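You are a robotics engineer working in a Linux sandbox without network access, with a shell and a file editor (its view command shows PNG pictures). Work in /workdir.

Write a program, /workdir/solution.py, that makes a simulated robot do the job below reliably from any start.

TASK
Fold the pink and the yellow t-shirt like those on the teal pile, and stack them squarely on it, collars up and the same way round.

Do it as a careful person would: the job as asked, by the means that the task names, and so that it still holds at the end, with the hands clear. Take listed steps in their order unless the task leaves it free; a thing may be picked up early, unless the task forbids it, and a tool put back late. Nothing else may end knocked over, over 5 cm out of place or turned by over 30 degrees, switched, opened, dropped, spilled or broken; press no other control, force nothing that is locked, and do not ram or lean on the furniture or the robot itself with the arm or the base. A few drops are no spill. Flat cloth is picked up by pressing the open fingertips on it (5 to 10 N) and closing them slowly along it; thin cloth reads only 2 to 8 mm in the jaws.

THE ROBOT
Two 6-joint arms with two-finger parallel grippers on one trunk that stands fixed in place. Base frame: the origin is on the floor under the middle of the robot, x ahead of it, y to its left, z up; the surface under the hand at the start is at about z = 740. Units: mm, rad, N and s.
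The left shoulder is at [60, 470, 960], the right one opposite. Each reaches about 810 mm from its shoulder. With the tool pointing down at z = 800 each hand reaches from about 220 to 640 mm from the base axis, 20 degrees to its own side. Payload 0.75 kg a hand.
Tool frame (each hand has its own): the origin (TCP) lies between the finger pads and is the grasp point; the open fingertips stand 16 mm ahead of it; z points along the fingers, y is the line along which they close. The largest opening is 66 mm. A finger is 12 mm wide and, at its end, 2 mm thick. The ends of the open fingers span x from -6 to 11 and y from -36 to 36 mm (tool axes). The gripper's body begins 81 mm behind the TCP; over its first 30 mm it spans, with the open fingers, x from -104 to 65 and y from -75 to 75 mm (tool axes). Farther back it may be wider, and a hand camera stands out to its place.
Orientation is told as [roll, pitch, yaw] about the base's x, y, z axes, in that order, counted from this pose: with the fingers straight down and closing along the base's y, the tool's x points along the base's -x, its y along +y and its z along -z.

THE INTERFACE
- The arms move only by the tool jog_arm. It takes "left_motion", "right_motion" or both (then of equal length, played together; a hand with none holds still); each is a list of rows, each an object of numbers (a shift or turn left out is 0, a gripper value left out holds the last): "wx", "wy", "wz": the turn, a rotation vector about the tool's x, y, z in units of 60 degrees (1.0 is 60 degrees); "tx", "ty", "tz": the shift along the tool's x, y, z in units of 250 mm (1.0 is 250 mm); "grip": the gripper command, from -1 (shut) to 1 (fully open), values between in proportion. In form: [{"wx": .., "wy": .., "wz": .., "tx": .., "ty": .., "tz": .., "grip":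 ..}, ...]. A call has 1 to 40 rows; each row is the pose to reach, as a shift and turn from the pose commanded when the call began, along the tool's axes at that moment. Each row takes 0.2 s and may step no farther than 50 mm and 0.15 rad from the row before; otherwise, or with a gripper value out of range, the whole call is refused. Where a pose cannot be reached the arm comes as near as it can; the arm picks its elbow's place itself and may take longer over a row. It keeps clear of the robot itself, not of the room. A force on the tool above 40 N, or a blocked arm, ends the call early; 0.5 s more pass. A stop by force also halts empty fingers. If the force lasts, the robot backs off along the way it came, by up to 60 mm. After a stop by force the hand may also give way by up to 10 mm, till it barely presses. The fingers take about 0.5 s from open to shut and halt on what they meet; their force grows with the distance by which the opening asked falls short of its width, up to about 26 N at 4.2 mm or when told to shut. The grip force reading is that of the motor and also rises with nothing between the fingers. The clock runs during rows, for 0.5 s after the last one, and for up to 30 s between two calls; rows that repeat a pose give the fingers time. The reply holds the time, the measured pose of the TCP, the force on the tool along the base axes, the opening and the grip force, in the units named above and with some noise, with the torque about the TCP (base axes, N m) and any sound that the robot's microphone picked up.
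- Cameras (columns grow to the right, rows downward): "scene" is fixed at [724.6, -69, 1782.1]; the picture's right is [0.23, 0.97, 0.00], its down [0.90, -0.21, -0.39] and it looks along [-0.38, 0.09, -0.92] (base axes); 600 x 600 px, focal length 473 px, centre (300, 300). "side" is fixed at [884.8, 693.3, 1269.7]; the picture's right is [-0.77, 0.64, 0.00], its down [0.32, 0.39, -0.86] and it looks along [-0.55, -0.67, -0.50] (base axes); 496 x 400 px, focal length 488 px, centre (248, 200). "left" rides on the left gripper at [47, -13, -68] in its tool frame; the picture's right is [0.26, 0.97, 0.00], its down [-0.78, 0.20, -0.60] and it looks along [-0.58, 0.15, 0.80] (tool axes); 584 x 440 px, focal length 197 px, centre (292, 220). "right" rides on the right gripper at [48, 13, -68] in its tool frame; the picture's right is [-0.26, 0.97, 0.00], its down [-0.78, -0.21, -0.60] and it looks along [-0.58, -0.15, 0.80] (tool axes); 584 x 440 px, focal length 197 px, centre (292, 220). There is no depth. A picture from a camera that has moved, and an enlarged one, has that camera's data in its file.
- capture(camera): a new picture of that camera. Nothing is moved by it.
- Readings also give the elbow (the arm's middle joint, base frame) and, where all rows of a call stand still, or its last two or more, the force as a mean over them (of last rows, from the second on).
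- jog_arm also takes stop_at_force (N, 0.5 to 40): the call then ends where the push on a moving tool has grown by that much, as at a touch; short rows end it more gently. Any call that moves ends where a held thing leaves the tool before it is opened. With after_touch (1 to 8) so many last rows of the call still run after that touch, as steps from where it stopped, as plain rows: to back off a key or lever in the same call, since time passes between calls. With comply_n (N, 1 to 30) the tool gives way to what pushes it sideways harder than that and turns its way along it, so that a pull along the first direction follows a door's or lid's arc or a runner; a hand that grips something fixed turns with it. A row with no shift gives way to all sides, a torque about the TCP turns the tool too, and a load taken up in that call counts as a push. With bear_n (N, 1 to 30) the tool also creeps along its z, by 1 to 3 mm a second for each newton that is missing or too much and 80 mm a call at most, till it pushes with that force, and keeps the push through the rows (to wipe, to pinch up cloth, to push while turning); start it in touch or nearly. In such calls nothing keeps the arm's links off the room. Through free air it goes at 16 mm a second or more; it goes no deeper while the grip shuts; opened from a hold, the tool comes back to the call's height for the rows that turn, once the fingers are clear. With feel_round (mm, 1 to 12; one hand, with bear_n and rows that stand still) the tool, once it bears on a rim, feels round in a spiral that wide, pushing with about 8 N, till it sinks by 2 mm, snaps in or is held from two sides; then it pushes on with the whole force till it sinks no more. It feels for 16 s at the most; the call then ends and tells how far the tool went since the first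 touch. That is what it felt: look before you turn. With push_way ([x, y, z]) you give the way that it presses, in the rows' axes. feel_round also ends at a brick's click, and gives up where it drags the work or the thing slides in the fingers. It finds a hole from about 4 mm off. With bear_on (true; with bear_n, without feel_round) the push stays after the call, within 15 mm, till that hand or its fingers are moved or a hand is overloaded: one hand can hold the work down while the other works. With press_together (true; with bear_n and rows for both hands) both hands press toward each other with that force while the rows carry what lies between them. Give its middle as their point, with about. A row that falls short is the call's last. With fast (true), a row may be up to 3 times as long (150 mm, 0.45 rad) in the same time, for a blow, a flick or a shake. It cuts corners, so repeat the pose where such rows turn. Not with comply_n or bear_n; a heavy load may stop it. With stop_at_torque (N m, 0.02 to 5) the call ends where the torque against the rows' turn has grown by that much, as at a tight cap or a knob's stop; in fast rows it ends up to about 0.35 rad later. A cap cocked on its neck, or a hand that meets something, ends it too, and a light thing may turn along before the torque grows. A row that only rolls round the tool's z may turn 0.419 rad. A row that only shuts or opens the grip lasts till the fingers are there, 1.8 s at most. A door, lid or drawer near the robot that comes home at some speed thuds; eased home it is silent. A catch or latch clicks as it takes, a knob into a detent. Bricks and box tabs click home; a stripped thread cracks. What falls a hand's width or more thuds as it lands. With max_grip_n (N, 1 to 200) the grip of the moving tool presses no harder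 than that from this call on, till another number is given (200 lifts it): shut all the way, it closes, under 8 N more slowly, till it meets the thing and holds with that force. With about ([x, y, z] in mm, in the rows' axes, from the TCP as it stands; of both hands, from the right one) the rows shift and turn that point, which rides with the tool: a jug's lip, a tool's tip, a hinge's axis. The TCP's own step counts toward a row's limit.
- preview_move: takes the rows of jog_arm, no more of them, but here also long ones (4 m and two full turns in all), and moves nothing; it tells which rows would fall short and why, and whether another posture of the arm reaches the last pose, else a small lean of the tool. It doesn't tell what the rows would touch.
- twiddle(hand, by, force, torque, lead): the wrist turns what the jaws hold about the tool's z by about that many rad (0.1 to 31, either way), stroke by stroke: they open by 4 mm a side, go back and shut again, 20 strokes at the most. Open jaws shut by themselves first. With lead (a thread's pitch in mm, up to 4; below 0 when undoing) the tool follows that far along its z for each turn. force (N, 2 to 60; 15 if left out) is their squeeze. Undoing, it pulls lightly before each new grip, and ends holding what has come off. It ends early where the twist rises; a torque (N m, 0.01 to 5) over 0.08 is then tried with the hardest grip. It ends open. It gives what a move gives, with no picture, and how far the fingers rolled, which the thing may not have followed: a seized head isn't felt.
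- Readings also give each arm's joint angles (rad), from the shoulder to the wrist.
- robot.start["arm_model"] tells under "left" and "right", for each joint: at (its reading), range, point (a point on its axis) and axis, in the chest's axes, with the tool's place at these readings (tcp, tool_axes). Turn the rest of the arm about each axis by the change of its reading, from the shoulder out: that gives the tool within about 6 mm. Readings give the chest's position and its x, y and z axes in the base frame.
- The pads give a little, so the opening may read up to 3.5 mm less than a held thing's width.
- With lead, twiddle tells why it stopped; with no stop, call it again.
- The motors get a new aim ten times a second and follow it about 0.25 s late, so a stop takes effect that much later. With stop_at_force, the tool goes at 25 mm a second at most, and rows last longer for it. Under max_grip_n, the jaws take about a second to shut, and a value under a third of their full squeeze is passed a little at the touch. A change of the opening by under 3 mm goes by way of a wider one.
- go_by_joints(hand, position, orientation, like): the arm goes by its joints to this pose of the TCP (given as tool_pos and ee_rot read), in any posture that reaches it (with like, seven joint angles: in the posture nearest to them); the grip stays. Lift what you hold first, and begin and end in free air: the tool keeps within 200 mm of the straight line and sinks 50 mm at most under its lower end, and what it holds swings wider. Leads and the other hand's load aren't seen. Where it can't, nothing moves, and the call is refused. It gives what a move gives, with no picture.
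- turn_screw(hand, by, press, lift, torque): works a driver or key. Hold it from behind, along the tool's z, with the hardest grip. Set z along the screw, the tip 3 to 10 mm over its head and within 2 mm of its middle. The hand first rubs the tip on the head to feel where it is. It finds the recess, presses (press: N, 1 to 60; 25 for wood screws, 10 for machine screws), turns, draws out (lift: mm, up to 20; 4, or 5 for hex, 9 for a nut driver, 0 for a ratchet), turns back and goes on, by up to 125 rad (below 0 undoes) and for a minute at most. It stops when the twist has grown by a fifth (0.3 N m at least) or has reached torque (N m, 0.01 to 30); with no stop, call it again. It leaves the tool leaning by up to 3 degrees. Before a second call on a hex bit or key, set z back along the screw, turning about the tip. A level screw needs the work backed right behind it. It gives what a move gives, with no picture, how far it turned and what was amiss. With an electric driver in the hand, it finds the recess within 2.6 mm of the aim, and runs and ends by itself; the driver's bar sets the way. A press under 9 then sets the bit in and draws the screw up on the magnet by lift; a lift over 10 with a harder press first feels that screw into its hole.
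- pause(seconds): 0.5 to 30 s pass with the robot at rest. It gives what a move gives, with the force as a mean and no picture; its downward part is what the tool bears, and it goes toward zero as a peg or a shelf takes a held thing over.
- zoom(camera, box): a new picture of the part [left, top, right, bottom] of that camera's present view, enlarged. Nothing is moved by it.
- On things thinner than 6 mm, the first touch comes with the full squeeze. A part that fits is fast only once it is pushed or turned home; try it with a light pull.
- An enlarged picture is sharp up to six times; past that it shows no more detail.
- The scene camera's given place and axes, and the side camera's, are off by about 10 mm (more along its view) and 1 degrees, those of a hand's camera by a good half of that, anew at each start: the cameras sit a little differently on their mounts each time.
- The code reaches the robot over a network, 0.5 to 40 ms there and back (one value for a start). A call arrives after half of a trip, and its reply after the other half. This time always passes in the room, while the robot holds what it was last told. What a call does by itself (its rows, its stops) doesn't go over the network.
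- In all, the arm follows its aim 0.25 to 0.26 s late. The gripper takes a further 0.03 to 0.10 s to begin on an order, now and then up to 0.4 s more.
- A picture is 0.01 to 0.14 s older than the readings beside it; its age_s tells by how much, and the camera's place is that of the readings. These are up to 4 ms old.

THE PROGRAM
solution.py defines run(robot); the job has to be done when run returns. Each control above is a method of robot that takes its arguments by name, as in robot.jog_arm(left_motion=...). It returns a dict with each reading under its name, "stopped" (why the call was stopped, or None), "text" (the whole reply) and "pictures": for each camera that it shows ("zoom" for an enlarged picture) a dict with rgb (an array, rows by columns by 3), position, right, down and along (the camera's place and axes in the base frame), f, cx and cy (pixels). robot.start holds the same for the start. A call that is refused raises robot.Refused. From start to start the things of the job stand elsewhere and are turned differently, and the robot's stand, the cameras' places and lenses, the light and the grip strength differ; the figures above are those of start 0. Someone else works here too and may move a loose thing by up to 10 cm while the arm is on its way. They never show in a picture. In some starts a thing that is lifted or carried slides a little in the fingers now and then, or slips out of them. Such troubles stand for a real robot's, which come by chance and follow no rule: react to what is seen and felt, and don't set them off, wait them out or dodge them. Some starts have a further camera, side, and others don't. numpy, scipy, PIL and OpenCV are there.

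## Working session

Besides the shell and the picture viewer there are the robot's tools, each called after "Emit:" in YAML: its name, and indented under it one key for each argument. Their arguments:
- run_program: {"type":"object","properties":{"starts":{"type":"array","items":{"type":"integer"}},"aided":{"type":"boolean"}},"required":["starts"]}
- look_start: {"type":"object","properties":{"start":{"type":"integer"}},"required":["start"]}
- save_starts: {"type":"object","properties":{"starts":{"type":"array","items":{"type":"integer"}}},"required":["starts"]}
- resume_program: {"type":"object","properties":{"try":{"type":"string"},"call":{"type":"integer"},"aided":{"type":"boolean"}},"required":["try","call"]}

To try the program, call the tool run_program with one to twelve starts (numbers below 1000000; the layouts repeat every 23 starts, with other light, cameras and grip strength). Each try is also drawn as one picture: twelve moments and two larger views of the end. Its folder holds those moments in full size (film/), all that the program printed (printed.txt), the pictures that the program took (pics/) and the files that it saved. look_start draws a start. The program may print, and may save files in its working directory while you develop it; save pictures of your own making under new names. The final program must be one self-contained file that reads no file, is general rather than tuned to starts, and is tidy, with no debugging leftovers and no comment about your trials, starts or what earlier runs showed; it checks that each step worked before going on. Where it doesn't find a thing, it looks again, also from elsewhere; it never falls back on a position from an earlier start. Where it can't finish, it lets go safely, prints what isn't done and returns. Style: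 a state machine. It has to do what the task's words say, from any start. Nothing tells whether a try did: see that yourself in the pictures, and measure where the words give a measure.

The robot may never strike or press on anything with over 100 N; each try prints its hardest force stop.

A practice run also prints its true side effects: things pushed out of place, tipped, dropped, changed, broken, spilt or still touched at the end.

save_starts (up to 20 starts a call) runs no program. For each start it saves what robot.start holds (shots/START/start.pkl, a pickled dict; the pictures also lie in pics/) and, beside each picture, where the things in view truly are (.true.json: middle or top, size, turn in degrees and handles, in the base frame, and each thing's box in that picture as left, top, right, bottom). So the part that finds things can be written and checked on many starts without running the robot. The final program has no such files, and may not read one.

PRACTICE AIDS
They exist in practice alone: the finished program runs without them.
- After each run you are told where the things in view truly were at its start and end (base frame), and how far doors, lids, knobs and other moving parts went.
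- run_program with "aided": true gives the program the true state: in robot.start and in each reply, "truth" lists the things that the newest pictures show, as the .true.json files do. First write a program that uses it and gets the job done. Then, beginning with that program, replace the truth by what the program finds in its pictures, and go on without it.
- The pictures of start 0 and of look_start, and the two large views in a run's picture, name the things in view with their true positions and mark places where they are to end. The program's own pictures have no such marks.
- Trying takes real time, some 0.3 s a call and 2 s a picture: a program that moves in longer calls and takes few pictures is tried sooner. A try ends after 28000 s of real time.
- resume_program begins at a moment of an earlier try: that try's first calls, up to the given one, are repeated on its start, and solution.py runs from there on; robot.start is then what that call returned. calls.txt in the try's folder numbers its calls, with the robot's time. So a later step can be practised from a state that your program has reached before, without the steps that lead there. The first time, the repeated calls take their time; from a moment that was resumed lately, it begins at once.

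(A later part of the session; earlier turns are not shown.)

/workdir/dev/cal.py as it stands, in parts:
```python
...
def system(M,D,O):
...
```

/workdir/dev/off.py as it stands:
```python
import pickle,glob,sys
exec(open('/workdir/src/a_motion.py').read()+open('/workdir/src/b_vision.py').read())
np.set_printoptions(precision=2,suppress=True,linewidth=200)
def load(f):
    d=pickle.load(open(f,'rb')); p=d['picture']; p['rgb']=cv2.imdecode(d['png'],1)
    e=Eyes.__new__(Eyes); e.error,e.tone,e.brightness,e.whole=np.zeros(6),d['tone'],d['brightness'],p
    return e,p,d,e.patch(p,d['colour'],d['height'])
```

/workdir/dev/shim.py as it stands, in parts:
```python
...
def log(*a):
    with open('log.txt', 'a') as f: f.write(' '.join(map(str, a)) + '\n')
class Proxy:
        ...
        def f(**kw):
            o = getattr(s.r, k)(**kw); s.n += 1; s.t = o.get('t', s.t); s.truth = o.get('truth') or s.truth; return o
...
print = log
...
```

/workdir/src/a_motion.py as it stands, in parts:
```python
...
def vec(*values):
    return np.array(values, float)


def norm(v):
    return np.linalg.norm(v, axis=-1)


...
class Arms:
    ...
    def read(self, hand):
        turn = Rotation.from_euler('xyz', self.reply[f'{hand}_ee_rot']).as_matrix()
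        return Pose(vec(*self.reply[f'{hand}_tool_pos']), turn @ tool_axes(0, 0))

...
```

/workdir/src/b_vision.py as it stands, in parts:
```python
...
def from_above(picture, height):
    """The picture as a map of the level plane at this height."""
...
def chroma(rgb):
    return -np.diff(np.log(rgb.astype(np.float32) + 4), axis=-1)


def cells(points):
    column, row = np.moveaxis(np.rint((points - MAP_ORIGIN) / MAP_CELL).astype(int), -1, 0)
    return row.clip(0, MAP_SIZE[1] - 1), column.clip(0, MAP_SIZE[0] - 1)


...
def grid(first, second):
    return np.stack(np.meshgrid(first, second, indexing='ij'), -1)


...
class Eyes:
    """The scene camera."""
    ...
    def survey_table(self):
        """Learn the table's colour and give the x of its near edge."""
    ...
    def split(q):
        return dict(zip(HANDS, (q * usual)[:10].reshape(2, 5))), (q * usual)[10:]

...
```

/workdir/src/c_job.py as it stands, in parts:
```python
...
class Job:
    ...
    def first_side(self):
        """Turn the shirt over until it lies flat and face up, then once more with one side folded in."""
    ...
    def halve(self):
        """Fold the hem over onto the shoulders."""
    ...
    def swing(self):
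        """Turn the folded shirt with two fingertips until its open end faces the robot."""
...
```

View /workdir/view/t.png

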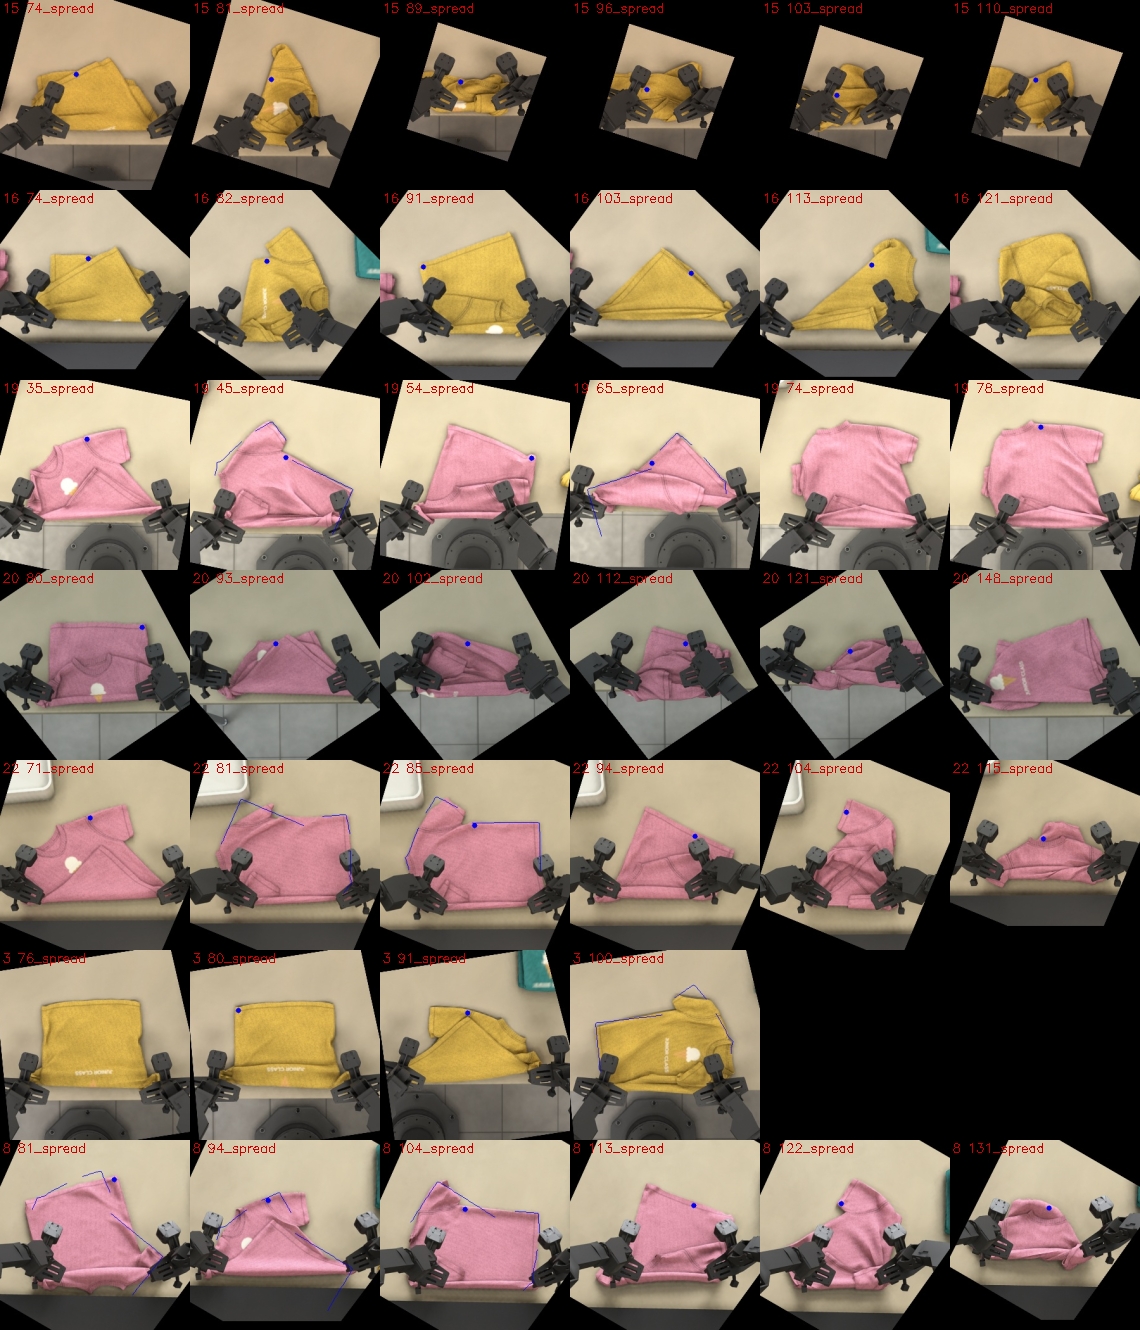

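```bash
cd /workdir && grep -E "mv#(98|101) " runs/056_start3/log.txt | cut -c1-200; grep -E "mv#(107|108|109|110) " runs/056_start19/log.txt | cut -c1-520; grep -h -B1 "passed its limit" runs/056_start{1,8,20,22}/log.txt | cut -c1-135; ls runs/056_start3/film; python3 - <<'E'
import cv2,glob,numpy as np
fs=[glob.glob('runs/056_start3/pics/10[01]_zoom.png')[0],sorted(glob.glob('runs/056_start3/pics/10[2-5]_zoom.png'))[0]]+sorted(glob.glob('runs/056_start1/v*_side.jpg')+glob.glob('runs/056_start1/v*halve.jpg')+glob.glob('runs/056_start1/v*swing.jpg'))
ims=[cv2.resize(cv2.imread(f)[slice(*((30,-30) if 'jpg' in f else (None,))),slice(*((30,-30) if 'jpg' in f else (None,)))],(260,260),interpolation=cv2.INTER_AREA) for f in fs]; ims+=[ims[0]*0]*(-len(ims)%5)
cv2.imwrite('view/t.png',np.vstack([np.hstack(ims[i:i+5]) for i in range(0,len(ims),5)]))
E
```

```text
  mv#98 t111.9 l:[469. 171.  11.] e[ 4. -1. -1.] Fz-1 w2.9 r:[ 466. -170.    9.] e[ 1.  2. -3.] Fz-3 w2.4  
  mv#101 t115.2 l:[333. 478. 242.] e[ 3. -2. -3.] Fz3 w22.7 r:[ 331. -479.  240.] e[ 1.  1. -5.] Fz2 w23.4  
  mv#107 t159.5 l:[341. 183. 366.] e[-13. -16.  -0.] Fz-9 w2.4 r:[ 343. -187.  362.] e[-11.  13.  -5.] Fz-8 w2.2  (['stops so far: 2, the hardest at 40 N'], [[0.785, 0.168, 0.0, 1.145, 0.017, 1.805, 0.005], [0.775, 0.169, 0.0, 1.159, 0.019, 1.801, 0.0]])
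  mv#108 t162.1 l:[122. 137. 100.] e[0. 0. 0.] Fz9 w2.1 r:[ 119. -145.  100.] e[0. 0. 0.] Fz10 w2.2  (["right hand out of reach, approached as far as the arm can: row 10 (row 10: the arm would meet the robot's body; short by 7.0 mm and 0.0 rad)", 'stops so far: 2, the hardest at 40 N'], [[1.403, 0.152, 0.0, 2.112, -0.033, 0.852, 0.03], [1.398, 0.129, 0.0, 2.145, -0.016, 0.84, 0.01]])
  mv#109 t163.0 l:[119. 145. 136.] e[ -3.   7. -14.] Fz-5 w2.1 r:[ 117. -152.  138.] e[ -2.  -6. -12.] Fz-6 w2.2  (['stops so far: 2, the hardest at 40 N'], [[1.391, 0.093, 0.0, 2.046, 0.002, 1.038, -0.007], [1.396, 0.073, 0.0, 2.066, -0.005, 1.042, -0.002]])
  mv#110 t164.6 l:[152. 114. 472.] e[0. 0. 0.] Fz-11 w2.1 r:[ 153. -110.  473.] e[0. 0. 0.] Fz-8 w2.1  (['right hand out of reach, approached as far as the arm can: row 5 (row 5: joint 5 at its end (1 is at the shoulder); short by 7.0 mm and 0.0 rad)', 'stops so far: 2, the hardest at 40 N'], [[1.318, 0.213, 0.0, 0.684, 0.002, 2.18, -0.003], [1.319, 0.241, 0.0, 0.637, -0.005, 2.197, -0.002]])
  mv#8 t6.0 l:[622. 302. 170.] e[2. 2. 0.] Fz2 w0.0 r:[ 618. -300.  167.] e[-2.  0. -2.] Fz2 w0.0  
  mv#10 t7.3 l:[524. 156. 160.] e[0. 0. 0.] Fz2 w0.0 r:[ 521. -158.  162.] e[0. 0. 0.] Fz2 w0.0 stopped in row 3 (left hand): the force
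calibrate: a move ended early: stopped in row 3 (left hand): the force on the tool passed its limit at 40 N (the readings are from afte
--
  mv#8 t5.8 l:[620. 301. 167.] e[ 0.  1. -3.] Fz2 w0.0 r:[ 615. -302.  166.] e[-5. -2. -4.] Fz2 w0.2  
  mv#10 t7.2 l:[522. 158. 158.] e[0. 0. 0.] Fz1 w0.0 r:[ 517. -158.  165.] e[0. 0. 0.] Fz3 w0.2 stopped in row 3 (right hand): the forc
calibrate: a move ended early: stopped in row 3 (right hand): the force on the tool passed its limit at 40 N (the readings are from aft
--
  mv#8 t5.7 l:[622. 304. 168.] e[ 3.  4. -1.] Fz3 w0.2 r:[ 620. -299.  168.] e[ 1.  1. -1.] Fz3 w0.0  
  mv#10 t7.1 l:[611. 159. 155.] e[0. 0. 0.] Fz0 w0.2 r:[ 606. -150.  158.] e[0. 0. 0.] Fz0 w0.0 stopped in row 3 (left hand): the force
calibrate: a move ended early: stopped in row 3 (left hand): the force on the tool passed its limit at 40 N (the readings are from afte
--
  mv#124 t152.0 l:[537. -19.   3.] e[-10. -16.  18.] Fz12 w0.0 r:[ 455. -171.    5.] e[-0. -9. -7.] Fz12 w2.9  (['stops so far: 1, the 
  mv#125 t154.1 l:[543. -17.   3.] e[0. 0. 0.] Fz2 w0.0 r:[ 454. -170.    6.] e[0. 0. 0.] Fz1 w2.9 stopped in row 6 (left hand): the fo
--
  mv#96 t110.8 l:[ 482. -133.   76.] e[ 3. -6. 25.] Fz12 w39.4 r:[ 301. -181.    8.] e[  7. -12.  -4.] Fz-5 w2.9  
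  mv#97 t112.1 l:[ 494. -150.   74.] e[0. 0. 0.] Fz-1 w39.5 r:[ 301. -191.    4.] e[0. 0. 0.] Fz3 w2.9 stopped in row 4 (left hand): th
00_0s.png
01_2s.png
02_25s.png
03_42s.png
04_48s.png
05_60s.png
06_75s.png
07_81s.png
08_98s.png
09_112s.png
10_118s.png
11_121s.pngTraceback (most recent call last):
  File "<stdin>", line 2, in <module>
IndexError: list index out of range
```

View /workdir/view/t.png

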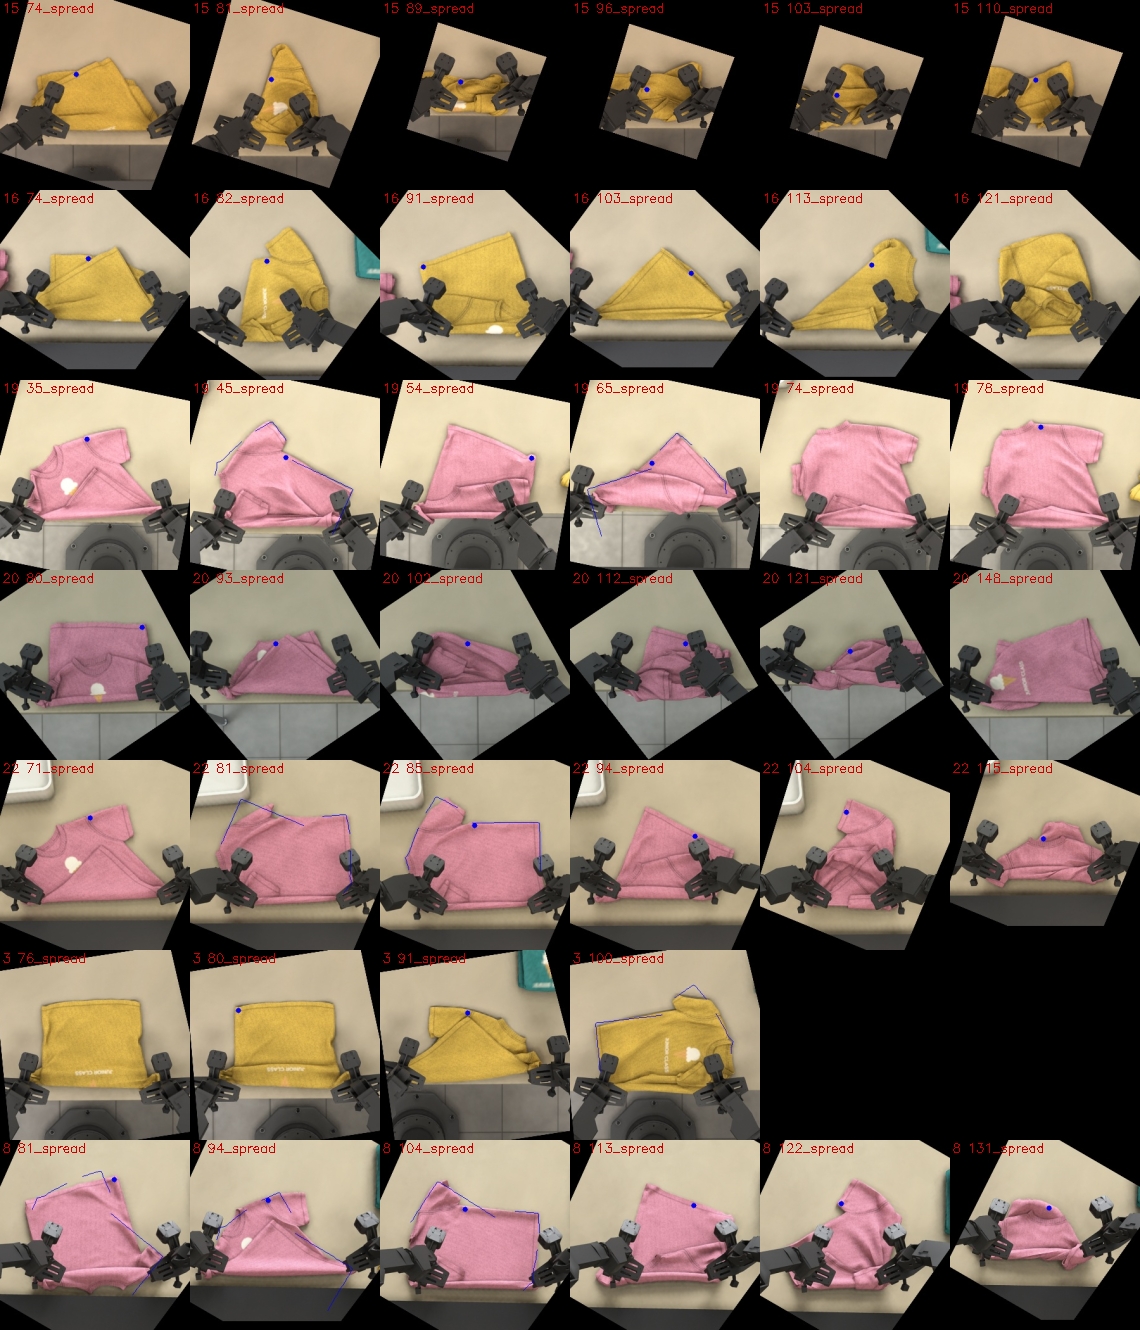

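```bash
cd /workdir && rm -f view/t.png; python3 - <<'E'
import cv2,glob,numpy as np,pickle
ims=[cv2.imdecode(pickle.load(open(f,'rb'))['png'],1)[...,::-1] for f in glob.glob('runs/056_start3/v*_100_spread.pkl')+glob.glob('runs/056_start3/v*first_side.pkl')]
ims+=[cv2.imread(f)[35:-35,35:-35] for f in sorted(glob.glob('runs/056_start1/v*_side.jpg')+glob.glob('runs/056_start1/v*halve.jpg')+glob.glob('runs/056_start1/v*swing.jpg'))]
ims=[cv2.resize(i,(260,260),interpolation=cv2.INTER_AREA) for i in ims]; ims+=[ims[0]*0]*(-len(ims)%5)
cv2.imwrite('view/t.png',np.vstack([np.hstack(ims[i:i+5]) for i in range(0,len(ims),5)]))
E
```

```text
(no output)
```

View /workdir/view/t.png

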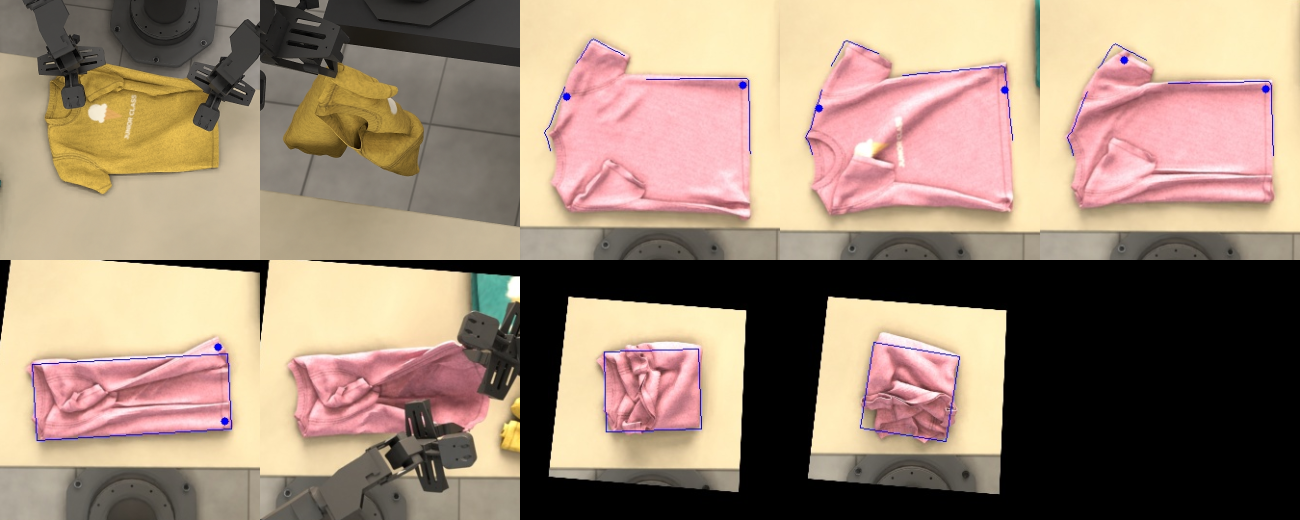

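```bash
cd /workdir
sed -n '/STATE second_side/,$p' runs/056_start1/log.txt | sed -E 's/\(\[.stops.*//; s/\. / /g; s/ +/ /g' | cut -c1-150; python3 - <<'E'
import cv2,glob,numpy as np,pickle,os
os.system('rm -f view/t.png')
a=cv2.imread('runs/056_start3/film/09_112s.png'); b=cv2.imread('runs/056_start3/film/11_121s.png'); f=cv2.imread('runs/056_start3/film.png'); print(a.shape,f.shape)
ims=[cv2.imdecode(pickle.load(open(f,'rb'))['png'],1)[...,::-1] for f in glob.glob('runs/056_start3/v*_100_spread.pkl')+glob.glob('runs/056_start3/v*first_side.pkl')]
cv2.imwrite('view/t.png',np.hstack([cv2.resize(ims[0][80:330,60:310],(350,350)),ims[1][:350,:350]]))
E
```

```text
STATE second_side call 121 t 151.5
 fit [454 24.] -88 100/97/69 A109 p0.01 -94 -89 -94
 pinch {'left': array([660., 120.]), 'right': array([ 601., -174.])}
 mv#124 t154.2 l:[665 118 55.] e[ 3 -1 6.] Fz3 w36.8 r:[ 600 -176 48.] e[ 1 -2 2.] Fz2 w36.4 
 mv#126 t156.1 l:[673 110 9.] e[10 -8 23.] Fz9 w3.5 r:[ 607 -164 5.] e[ 8 10 20.] Fz13 w1.7 
 mv#127 t158.5 l:[451 115 12.] e[8 1 0.] Fz-0 w3.5 r:[ 525 -177 6.] e[ 4 -0 -6.] Fz-2 w1.7 
 mv#128 t165.5 l:[333 478 249.] e[ 3 -1 4.] Fz2 w23.5 r:[ 336 -476 239.] e[ 6 4 -6.] Fz1 w23.5 
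STATE halve call 128 t 165.5
 box [450 13.] 273 406x157 ext [422 193.]
 pinch {'left': array([ 400., -180.]), 'right': array([ 554., -166.])}
 mv#131 t167.9 l:[ 407 -177 46.] e[ 8 4 -5.] Fz5 w42.5 r:[ 551 -161 49.] e[-1 1 -0.] Fz2 w42.3 
 mv#133 t169.2 l:[ 411 -185 16.] e[0 0 0.] Fz15 w42.5 r:[ 561 -155 10.] e[0 0 0.] Fz18 w42.8 (['left hand out of reach, approached as far as the arm c
 mv#134 t171.5 l:[ 400 -186 14.] e[ 0 -5 20.] Fz16 w4.3 r:[ 559 -150 10.] e[ 8 8 15.] Fz20 w4.5 
 mv#135 t173.6 l:[ 404 -200 193.] e[ -3 2 -43.] Fz-2 w4.3 r:[ 547 -184 202.] e[ -2 -0 -32.] Fz-7 w4.0 
 mv#138 t176.8 l:[393 38 21.] e[-1 1 -5.] Fz4 w4.3 r:[539 53 20.] e[ 2 -4 -5.] Fz8 w4.1 
 mv#139 t180.2 l:[328 478 243.] e[-2 -2 -2.] Fz-6 w23.2 r:[ 329 -480 239.] e[-1 -0 -6.] Fz1 w22.8 
STATE swing call 139 t 180.2
 box [468 11.] 92 197x166 ext [219 187.]
 mv#142 t185.3 l:[328 475 235.] e[ -1 -5 -10.] Fz-5 w0.0 r:[ 328 -479 231.] e[ -2 2 -14.] Fz-5 w0.2 
STATE swing call 142 t 185.3
 box [434 17.] 171 179x180 ext [206 199.]
STATE set_aside call 144 t 185.3
END 185.3
(400, 640, 3) (1000, 1280, 3)
```

View /workdir/view/t.png

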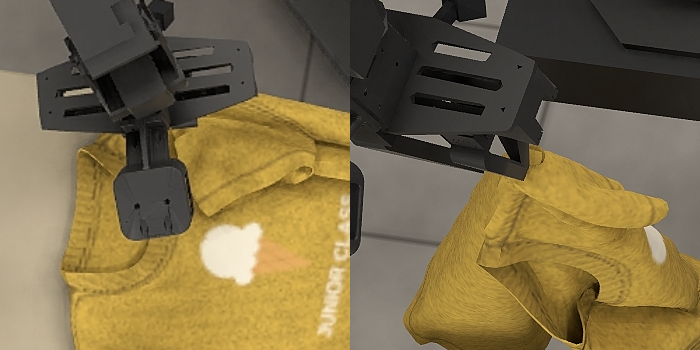

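```bash
cd /workdir && cat > dev/pin.py <<'E'
import sys,re,numpy as np
R=[]
for d in sys.argv[1:]:
    L=open(d+'/log.txt').read().split('\n'); st=''
    for i,l in enumerate(L):
        if l.startswith('STATE'): st=l.split()[1]
        if 'pinch {' in l and 'mv#' in L[i+2] and 'stopped' not in L[i+2] and 'out of reach' not in L[i+2]:
            for h,x,y in re.findall(r"'(\w)\w+': array\(\[\s*(\S+?),\s*(\S+?)\]",l):
                m=re.search(' '+h+r':\[([^\]]*)\] e\[([^\]]*)\] Fz(\S+) w(\S+)',L[i+2]); t=np.array(m[1].split(),float); p=np.array([x,y],float); s=1 if h=='l' else -1
                v=p-[60,470*s]; r=np.hypot(*v); v/=r; e=t[:2]-p
                R.append((r,e@v,s*(e[1]*v[0]-e[0]*v[1]),t[2],float(m[3]),float(m[4]),st))
A=np.array([r[:6] for r in R]); print('r n radial tang z Fz miss')
for lo,hi in((250,400),(400,500),(500,560),(560,620),(620,670),(670,760)):
    a=A[(A[:,0]>=lo)&(A[:,0]<hi)]
    if len(a): print(lo,len(a),*['%.0f±%.0f'%(m,s) for m,s in zip(a.mean(0)[1:5],a.std(0)[1:5])],(a[:,5]<.6).sum())
for s in dict.fromkeys(r[6] for r in R): print(s,*[r[5] for r in R if r[6]==s][:40])
E
python3 dev/pin.py runs/056_start{1,3,8,15,16,20,22}; grep "mv#133" runs/056_start1/log.txt | cut -c130-420; rm -f view/t.png; python3 - <<'E'
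exec(open('/workdir/dev/off.py').read())
e,p,d,pa=load(sorted(glob.glob('runs/056_start1/v*halve.pkl'))[0]); v=from_above(p,8); print(e.tone,e.brightness)
for x in range(510,570,6): c=v[cells(vec(x,60))]; print(x,c,chroma(c)-e.tone,pa.mask[cells(vec(x,60))],end='; ')
E
```

```text
r n radial tang z Fz miss
250 3 2±0 -4±5 4±1 22±10 0
400 2 3±1 -4±1 4±0 15±1 0
500 9 4±5 -0±2 5±4 16±3 0
560 8 6±4 -5±9 4±1 13±2 0
620 17 13±2 -3±3 5±1 13±4 2
670 16 14±3 -6±8 7±2 9±2 3
pick 4.4 2.5 3.0 4.0 6.8 2.3 2.9 3.9 4.2
trail 0.1 1.7 2.9 3.4 1.9 4.6 2.2 2.4 3.6
spread 0.2 2.0 3.0 2.4 0.0 2.0 2.1 2.8 4.2 2.3 3.2 4.0 2.5 7.6 3.3 1.6 2.5 1.7 1.6 1.7 2.0 3.1 2.5 3.1 0.0 2.6 2.5 0.0 2.3 2.5 2.5
first_side 1.7 1.5 2.1 1.9
second_side 3.5 1.7
ach, approached as far as the arm can: row 3 (row 3: joint 2 at its end (1 is at the shoulder); short by 8.0 mm and 0.035 rad)', 'stops so far: 1, the hardest at 40 N'], [[1.014, 1.204, 0.0, 0.808, 0.728, 0.307, -0.866], [0.429, 0.853, 0.0, 1.358, 0.639, 0.627, -1.286]])
[0.03 0.21] 247.0
510 [210 130 142] [ 0.44 -0.29] 1; 516 [253 170 178] [ 0.36 -0.25] 1; 522 [255 207 214] [ 0.17 -0.24] 1; 528 [254 239 243] [ 0.03 -0.22] 0; 534 [195 166 131] [0.13 0.02] 0; 540 [224 197 155] [0.09 0.03] 0; 546 [243 215 170] [0.09 0.02] 0; 552 [253 226 178] [0.08 0.03] 0; 558 [255 234 185] [0.05 0.02] 0; 564 [255 237 187] [0.04 0.02] 0; 
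```

```bash
cd /workdir; cat dev/e_sc.py | cut -c1-220; python3 - <<'E'
exec(open('/workdir/dev/off.py').read())
import json
for n in range(23):
    s=pickle.load(open(f'shots/{n}/start.pkl','rb')); p=s['pictures']['scene']
    class R:
        start=s
        def capture(self,camera): return s
    e=Eyes(R()); ed=e.survey_table(); v=from_above(p,0); ys=np.arange(-848,848,4.); c=v[cells(grid(np.arange(ed+40,ed+240,10),ys))]
    ok=((norm(chroma(c)-e.tone)<.1)&(c[...,1]>.75*e.brightness)).mean(0)>.3; seen=(c.max(-1)>0).mean(0)>.3
    t=json.load(open(glob.glob(f'shots/{n}/pics/*scene.true.json')[0])); t=t if isinstance(t,list) else t.get('things',t)
    b=[o for o in t if 'basket' in str(o)]
    print(n,int(ed),ys[ok].max(),'/',ys[seen].max(),b[0] if n==0 and b else [int(q) for q in b[0].get('middle',b[0].get('top'))[:2]] if b else '',end=' | ')
E
```

```text
@guard
def run(robot):
    b=Bot(robot); b.tone=table_tone(b.cap('scene')); name='yellow'
    y0=100; hw=94; x0=392; h='right'
    S=lambda P,z,g=None,**k:{h:(*spot2(h,P,20,25,z),g),**k}
    c=V(430,-130); T=V(430,-225)
    b.go(S(c,860,1),S(c,795,n=2),S(c,757,n=2),S(T,757,step=30),S(T,900),tag='take')
    B=lambda x,y,w,z,t,r,gap=0,g=None,**k:{**{h:(*blade(h,(x,y+SIDE[h]*w,TZ+z),-SIDE[h]*85,t,SIDE[h]*r,gap),g) for h in HANDS},'step':50,**k}
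    b.go(B(x0,y0,hw+60,170,20,90,g=.85,step=100,turn=.4)); RAW[0]=True
    b.go(B(x0,y0,hw+15,70,52,90,60),B(x0,y0,hw+15,20,52,90,60),B(x0,y0,hw+12,-5,52,90,60,n=2),B(x0,y0,hw-32,-5,52,90,60,step=15),tag='take'); b.zoom_at('side',V(400,100,790),350)
    b.go(B(x0,y0,hw-32,-4,52,90,60,-1),tag='take'); w=hw-38
    b.go(B(x0,y0,w,50,75,90),B(x0+20,y0,w,110,85,120),B(x0+40,y0,w,190,85,170),tag='take'); b.zoom_at('side',V(440,100,860),400)
    cx,cy,H=435,-210,42; n=cx-108
    b.go(B(n+10,cy,w,H+160,85,180),B(n+25,cy,w,H+120,85,200),tag='take'); b.zoom_at('side',V(380,cy,860),400)
    b.go(B(n+75,cy,w,H+90,80,235),B(n+110,cy,w,H+50,75,260),B(n+120,cy,w,H+16,68,270),tag='take'); b.zoom_at('side',V(440,cy,800),400)
    b.go(B(n+120,cy,w,H+16,68,270,0,-.3),B(n+120,cy,w+55,H+25,68,270,step=20),B(n+120,cy,w+110,H+170,60,270),tag='take')
    b.zoom_at('side',V(440,cy,800),400); look(b,name)
0 352 728.0 / 732.0  | 1 364 748.0 / 748.0  | 2 282 844.0 / 844.0  | 3 444 676.0 / 680.0  | 4 420 744.0 / 744.0  | 5 540 568.0 / 844.0  | 6 474 724.0 / 844.0  | 7 352 664.0 / 664.0  | Traceback (most recent call last):
  File "<stdin>", line 12, in <module>
TypeError: 'NoneType' object is not subscriptable
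```

```bash
cd /workdir && cat src/a_motion.py
```

```text
"""Fold the pink and the yellow t-shirt and stack them on the teal pile.

Each shirt is shaken out, laid flat across the table, folded in from both sides
and halved. The pile is then slid to where both hands reach it, the folded
shirts are turned over onto it, and it is slid back to its place.
Lengths are in mm, angles in degrees, and heights count from the table top.
"""
from collections import Counter, namedtuple

import cv2
import numpy as np
from scipy import ndimage
from scipy.optimize import least_squares
from scipy.spatial import cKDTree
from scipy.spatial.transform import Rotation, Slerp

LEFT, RIGHT = HANDS = ('left', 'right')
SIDE = {LEFT: 1, RIGHT: -1}
OTHER = {LEFT: RIGHT, RIGHT: LEFT}
TABLE_Z = 740.


class Mishap(Exception):
    """A step did not go as planned."""


def vec(*values):
    return np.array(values, float)


def norm(v):
    return np.linalg.norm(v, axis=-1)


def unit(v):
    return v / (norm(v) + 1e-9)


def toward(angle):
    return vec(np.cos(np.radians(angle)), np.sin(np.radians(angle)))


def angle_of(v):
    return np.degrees(np.arctan2(v[1], v[0]))


def wrap(angle, period=360):
    return (angle + period / 2) % period - period / 2


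# ---------------------------------------------------------------- kinematics

SHOULDER = {LEFT: vec(60, 470, 960), RIGHT: vec(60, -470, 960)}
UPPER_ARM, FOREARM, HAND, FINGERTIP, ELBOW_OFFSET = 305.9, 300., 200., 16., 0.1974
SWINGS, TILTS = (a.ravel() for a in np.meshgrid(np.arange(-90, 91, 2.), np.arange(-30, 120, 1.)))
LEANS = np.radians(sorted(np.arange(-90, 110, .5), key=abs))


class Pose(namedtuple('Pose', 'tcp axes')):
    def shifted(self, x=0., y=0., z=0.):
        return Pose(self.tcp + vec(x, y, z), self.axes)

    @property
    def tip(self):
        return self.tcp + self.axes @ vec(2.5, 0, FINGERTIP)

    @property
    def lowest(self):
        return self.tip[2] - 8.5 * abs(self.axes[2, 0])


def forearm(hand, wrist, slack=0.):
    """Whether the wrist is in reach, the arm's bearing and the forearm's angle from straight up (rad)."""
    w = wrist - SHOULDER[hand]
    radius = np.hypot(w[..., 0], w[..., 1]) + slack
    span, slope = np.hypot(radius, w[..., 2]), np.arctan2(radius, w[..., 2])

    def corner(near, far):
        return np.arccos(np.clip((near ** 2 + span ** 2 - far ** 2) / (2 * near * span), -1, 1))

    in_reach = (span < 597) & (slope - corner(UPPER_ARM, FOREARM) - ELBOW_OFFSET < 1.2)
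    return in_reach, np.arctan2(w[..., 1], w[..., 0]), slope + corner(FOREARM, UPPER_ARM)


def feasible(hand, tcp, fingers, slack=0.):
    """Whether the arm gets there without passing through a straight wrist."""
    in_reach, bearing, slope = forearm(hand, tcp - fingers * HAND, slack)
    outward = fingers[..., 0] * np.cos(bearing) + fingers[..., 1] * np.sin(bearing)
    inward = SIDE[hand] * (fingers[..., 0] * np.sin(bearing) - fingers[..., 1] * np.cos(bearing))
    bend = outward * np.cos(slope) - fingers[..., 2] * np.sin(slope)
    return in_reach & (bend + 3 * np.maximum(0, inward - .15) > .17)


def pointing(heading, tilt):
    heading, tilt = np.broadcast_arrays(np.radians(heading), np.radians(tilt))
    return np.stack([np.sin(tilt) * np.cos(heading), np.sin(tilt) * np.sin(heading), -np.cos(tilt)], -1)


def tool_axes(heading, tilt, roll=0.):
    return Rotation.from_euler('ZYZ', [heading, -tilt, roll], degrees=True).as_matrix() @ np.diag([-1., 1., -1.])


def steepest(height):
    """The tilt at which the gripper's body still clears the table."""
    return np.interp(height, [2, 40, 120], [52, 72, 120])


def reach(height):
    """How far from its shoulder a hand's fingertips get at this height."""
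    fingers = pointing(0, np.arange(30, steepest(height) + 1, 2.))
    radii = np.arange(450, 820, 2.)
    tips = vec(*SHOULDER[LEFT][:2], TABLE_Z + height) + radii[:, None, None] * vec(1, 0, 0)
    return radii[feasible(LEFT, tips - FINGERTIP * fingers, fingers, 6).any(1)].max(initial=450)


def overreach(hand, xy, height=0.):
    return norm(xy - SHOULDER[hand][:2]) - reach(height)


def farthest_x(hand, y, height):
    return SHOULDER[hand][0] + np.sqrt(max(0, reach(height) ** 2 - (y - SHOULDER[hand][1]) ** 2))


def crossing(x, height=0.):
    """How far a hand gets past the robot's middle at this x."""
    return np.sqrt(max(0, reach(height) ** 2 - (x - SHOULDER[LEFT][0]) ** 2)) - SHOULDER[LEFT][1]


def radial(hand, xy):
    return angle_of(vec(*xy) - SHOULDER[hand][:2])


def at(hand, xy, height, heading=None, tilt=0., roll=0., gap=0.):
    """The feasible pose nearest to the wish, with the lowest corner of the fingertips at xy and height.

    The fingers lean by tilt toward heading (outward from the shoulder if None); gap is the jaws' opening.
    """
    xy = vec(*xy)
    xy -= max(0, overreach(hand, xy, height)) * toward(radial(hand, xy))
    headings = (radial(hand, xy) if heading is None else heading) + SWINGS
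    tip, fingers = vec(*xy, TABLE_Z + height), pointing(headings, TILTS)
    allowed = feasible(hand, tip - FINGERTIP * fingers, fingers, 3) & (TILTS <= steepest(height) + 1)
    best = np.where(allowed, 2 * SWINGS ** 2 + (TILTS - tilt) ** 2, np.inf).argmin()
    if not allowed[best]:
        raise Mishap(f'the {hand} hand does not reach {tip.round()}')
    if abs(roll) > 165:
        _, bearing, slope = forearm(hand, tip - (HAND + FINGERTIP) * fingers[best])
        hinge = unit(np.cross(pointing(np.degrees(bearing), 180 - np.degrees(slope)), fingers[best]))
        limit = 168 + np.degrees(np.arccos(np.clip(hinge @ tool_axes(headings[best], TILTS[best])[:, 1], -1, 1)))
        roll = np.clip(roll, -limit, limit)
    axes = tool_axes(headings[best], TILTS[best], roll)
    low = np.clip(-4 * axes[2], -1, 1)
    return Pose(tip - axes @ vec(2.5 + 8.5 * low[0], gap / 2 * low[1], FINGERTIP), axes)


def with_joints_turned(hand, pose, turns):
    """The pose that results when the arm's first five joints are turned by these angles."""
    shoulder, wrist = SHOULDER[hand], pose.tcp - HAND * pose.axes[:, 2]
    bearing, slope = np.degrees(forearm(hand, wrist)[1:])
    along, level = pointing(bearing, 180 - slope), pointing(bearing + 90, 90)
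    points = shoulder, shoulder, wrist - FOREARM * along, wrist, wrist
    axes = np.stack([vec(0, 0, 1), level, level, along, unit(np.cross(along, pose.axes[:, 2]))])
    for point, turn in zip(points[::-1], Rotation.from_rotvec(axes * np.radians(turns)[:, None]).as_matrix()[::-1]):
        pose = Pose(point + turn @ (pose.tcp - point), turn @ pose.axes)
    return pose


def leaned(hand, tcp, axes):
    """The axes, leaned outward or inward by as little as makes the pose feasible."""
    if feasible(hand, tcp, axes[:, 2]):
        return axes
    turns = Rotation.from_rotvec(LEANS[:, None] * vec(*toward(radial(hand, tcp[:2]) - 90), 0))
    return turns[int(feasible(hand, tcp, turns.apply(axes[:, 2])).argmax())].as_matrix() @ axes


# -------------------------------------------------------------------- motion

SHUT, AJAR, OPEN = -1., -.3, 1.
HELD_WIDTH = .6
Leg = namedtuple('Leg', 'poses grip step rows', defaults=(None, 70., 1))


def raised(poses, z):
    return {hand: pose.shifted(z=z) for hand, pose in poses.items()}


def pressed(poses, share=1.):
    """The poses, lowered so far that the soft arms press with about share times 10 N."""
    return {hand: pose.shifted(z=-share * np.interp(norm((pose.tcp - SHOULDER[hand])[:2]), [330, 520, 700], [5, 11, 18]))
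            for hand, pose in poses.items()}


def rest(rows):
    return Leg({}, rows=rows)


def aside(*hands):
    """A leg that clears the view of the table's middle."""
    return Leg({h: at(h, (330, 480 * SIDE[h]), 245) for h in hands}, step=120)


def parked(*hands):
    """A leg that clears the view of the whole table."""
    return Leg({h: at(h, (200, 760 * SIDE[h]), 295) for h in hands}, step=120)


class Arms:
    def __init__(self, robot):
        self.robot = robot
        self.reply = robot.start
        self.offsets = {h: np.zeros(5) for h in HANDS}      # by how much each joint stands off its reading
        self.sent = {h: self.read(h) for h in HANDS}        # the last commanded poses, as the robot reckons them
        self.aim = dict(self.sent)                          # and as they truly are

    def read(self, hand):
        turn = Rotation.from_euler('xyz', self.reply[f'{hand}_ee_rot']).as_matrix()
        return Pose(vec(*self.reply[f'{hand}_tool_pos']), turn @ tool_axes(0, 0))

    def measured(self, hand):
        return with_joints_turned(hand, self.read(hand), self.offsets[hand])

    def set_offsets(self, offsets):
        self.offsets = offsets
        self.aim = {h: with_joints_turned(h, self.sent[h], offsets[h]) for h in HANDS}

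    def holds(self, hand):
        return HELD_WIDTH < self.reply[f'{hand}_gripper_width'] < 19

    def holding(self):
        return [h for h in HANDS if self.holds(h)]

    def require_hold(self, *hands):
        for hand in hands:
            if not self.holds(hand):
                raise Mishap(f'the {hand} hand has lost the cloth')

    def rows(self, legs):
        """Cut the legs into rows of (pose, grip) for every hand that they move."""
        here = {h: self.aim[h] for h in HANDS if any(h in leg.poses for leg in legs)}
        rows, fine = {h: [] for h in here}, np.linspace(0, 1, 31)
        for leg in legs:
            goal, turns, cost = {**here, **leg.poses}, {}, np.full(30, 1e-6)
            for h in here:
                way = goal[h].tcp - here[h].tcp
                plain = Slerp([0, 1], Rotation.from_matrix([here[h].axes, goal[h].axes]))(fine).as_matrix()
                turns[h] = Rotation.from_matrix(
                    [plain[0]] + [leaned(h, here[h].tcp + k * way, a) for k, a in zip(fine[1:], plain[1:])])
                turning = (turns[h][1:] * turns[h][:-1].inv()).magnitude() / (.35 if leg.step > 90 else .28)
                cost = np.maximum(cost, np.maximum(norm(way) / 30 / leg.step, turning))
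            total = np.r_[0, np.cumsum(cost)]
            count = int(max(leg.rows, np.ceil(total[-1])))
            shares = np.interp(np.linspace(0, total[-1], count + 1)[1:], total, fine)
            for h in here:
                grip = leg.grip if h in leg.poses else None
                rows[h] += [(Pose(here[h].tcp + k * (goal[h].tcp - here[h].tcp), axes), grip)
                            for k, axes in zip(shares, Slerp(fine, turns[h])(shares).as_matrix())]
                here[h] = rows[h][-1][0]
        return rows

    def encode(self, hand, pose, grip):
        origin, axes = self.sent[hand]
        shift = axes.T @ (pose.tcp - origin) / 250
        turn = Rotation.from_matrix(axes.T @ pose.axes).as_rotvec() / (np.pi / 3)
        row = dict(zip(('tx', 'ty', 'tz', 'wx', 'wy', 'wz'), map(float, (*shift, *turn))))
        return row if grip is None else {**row, 'grip': float(grip)}

    def move(self, *legs):
        rows = self.rows(legs)
        for first in range(0, max(map(len, rows.values())), 40):
            part = {h: rows[h][first:first + 40] for h in rows}
            sent = {h: [(with_joints_turned(h, pose, -self.offsets[h]), grip) for pose, grip in part[h]] for h in rows}
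            motions = {f'{h}_motion': [self.encode(h, *row) for row in sent[h]] for h in rows}
            try:
                self.reply = self.robot.jog_arm(fast=True, **motions)
            except self.robot.Refused as refusal:
                raise Mishap(f'a move was refused: {refusal}') from refusal
            if self.reply['stopped'] or 'out of reach' in self.reply['text']:
                for h in HANDS if self.reply['stopped'] else rows:
                    self.aim[h], self.sent[h] = self.measured(h), self.read(h)
                raise Mishap(f"a move ended early: {self.reply['stopped'] or 'out of reach'}")
            for h in rows:
                self.aim[h], self.sent[h] = part[h][-1][0], sent[h][-1][0]

    def release(self, *hands):
        poses = {h: self.aim[h] for h in hands}
        self.move(Leg(poses, AJAR), Leg(raised(poses, 40), step=25), Leg(raised(poses, 110)), aside(*hands))
```

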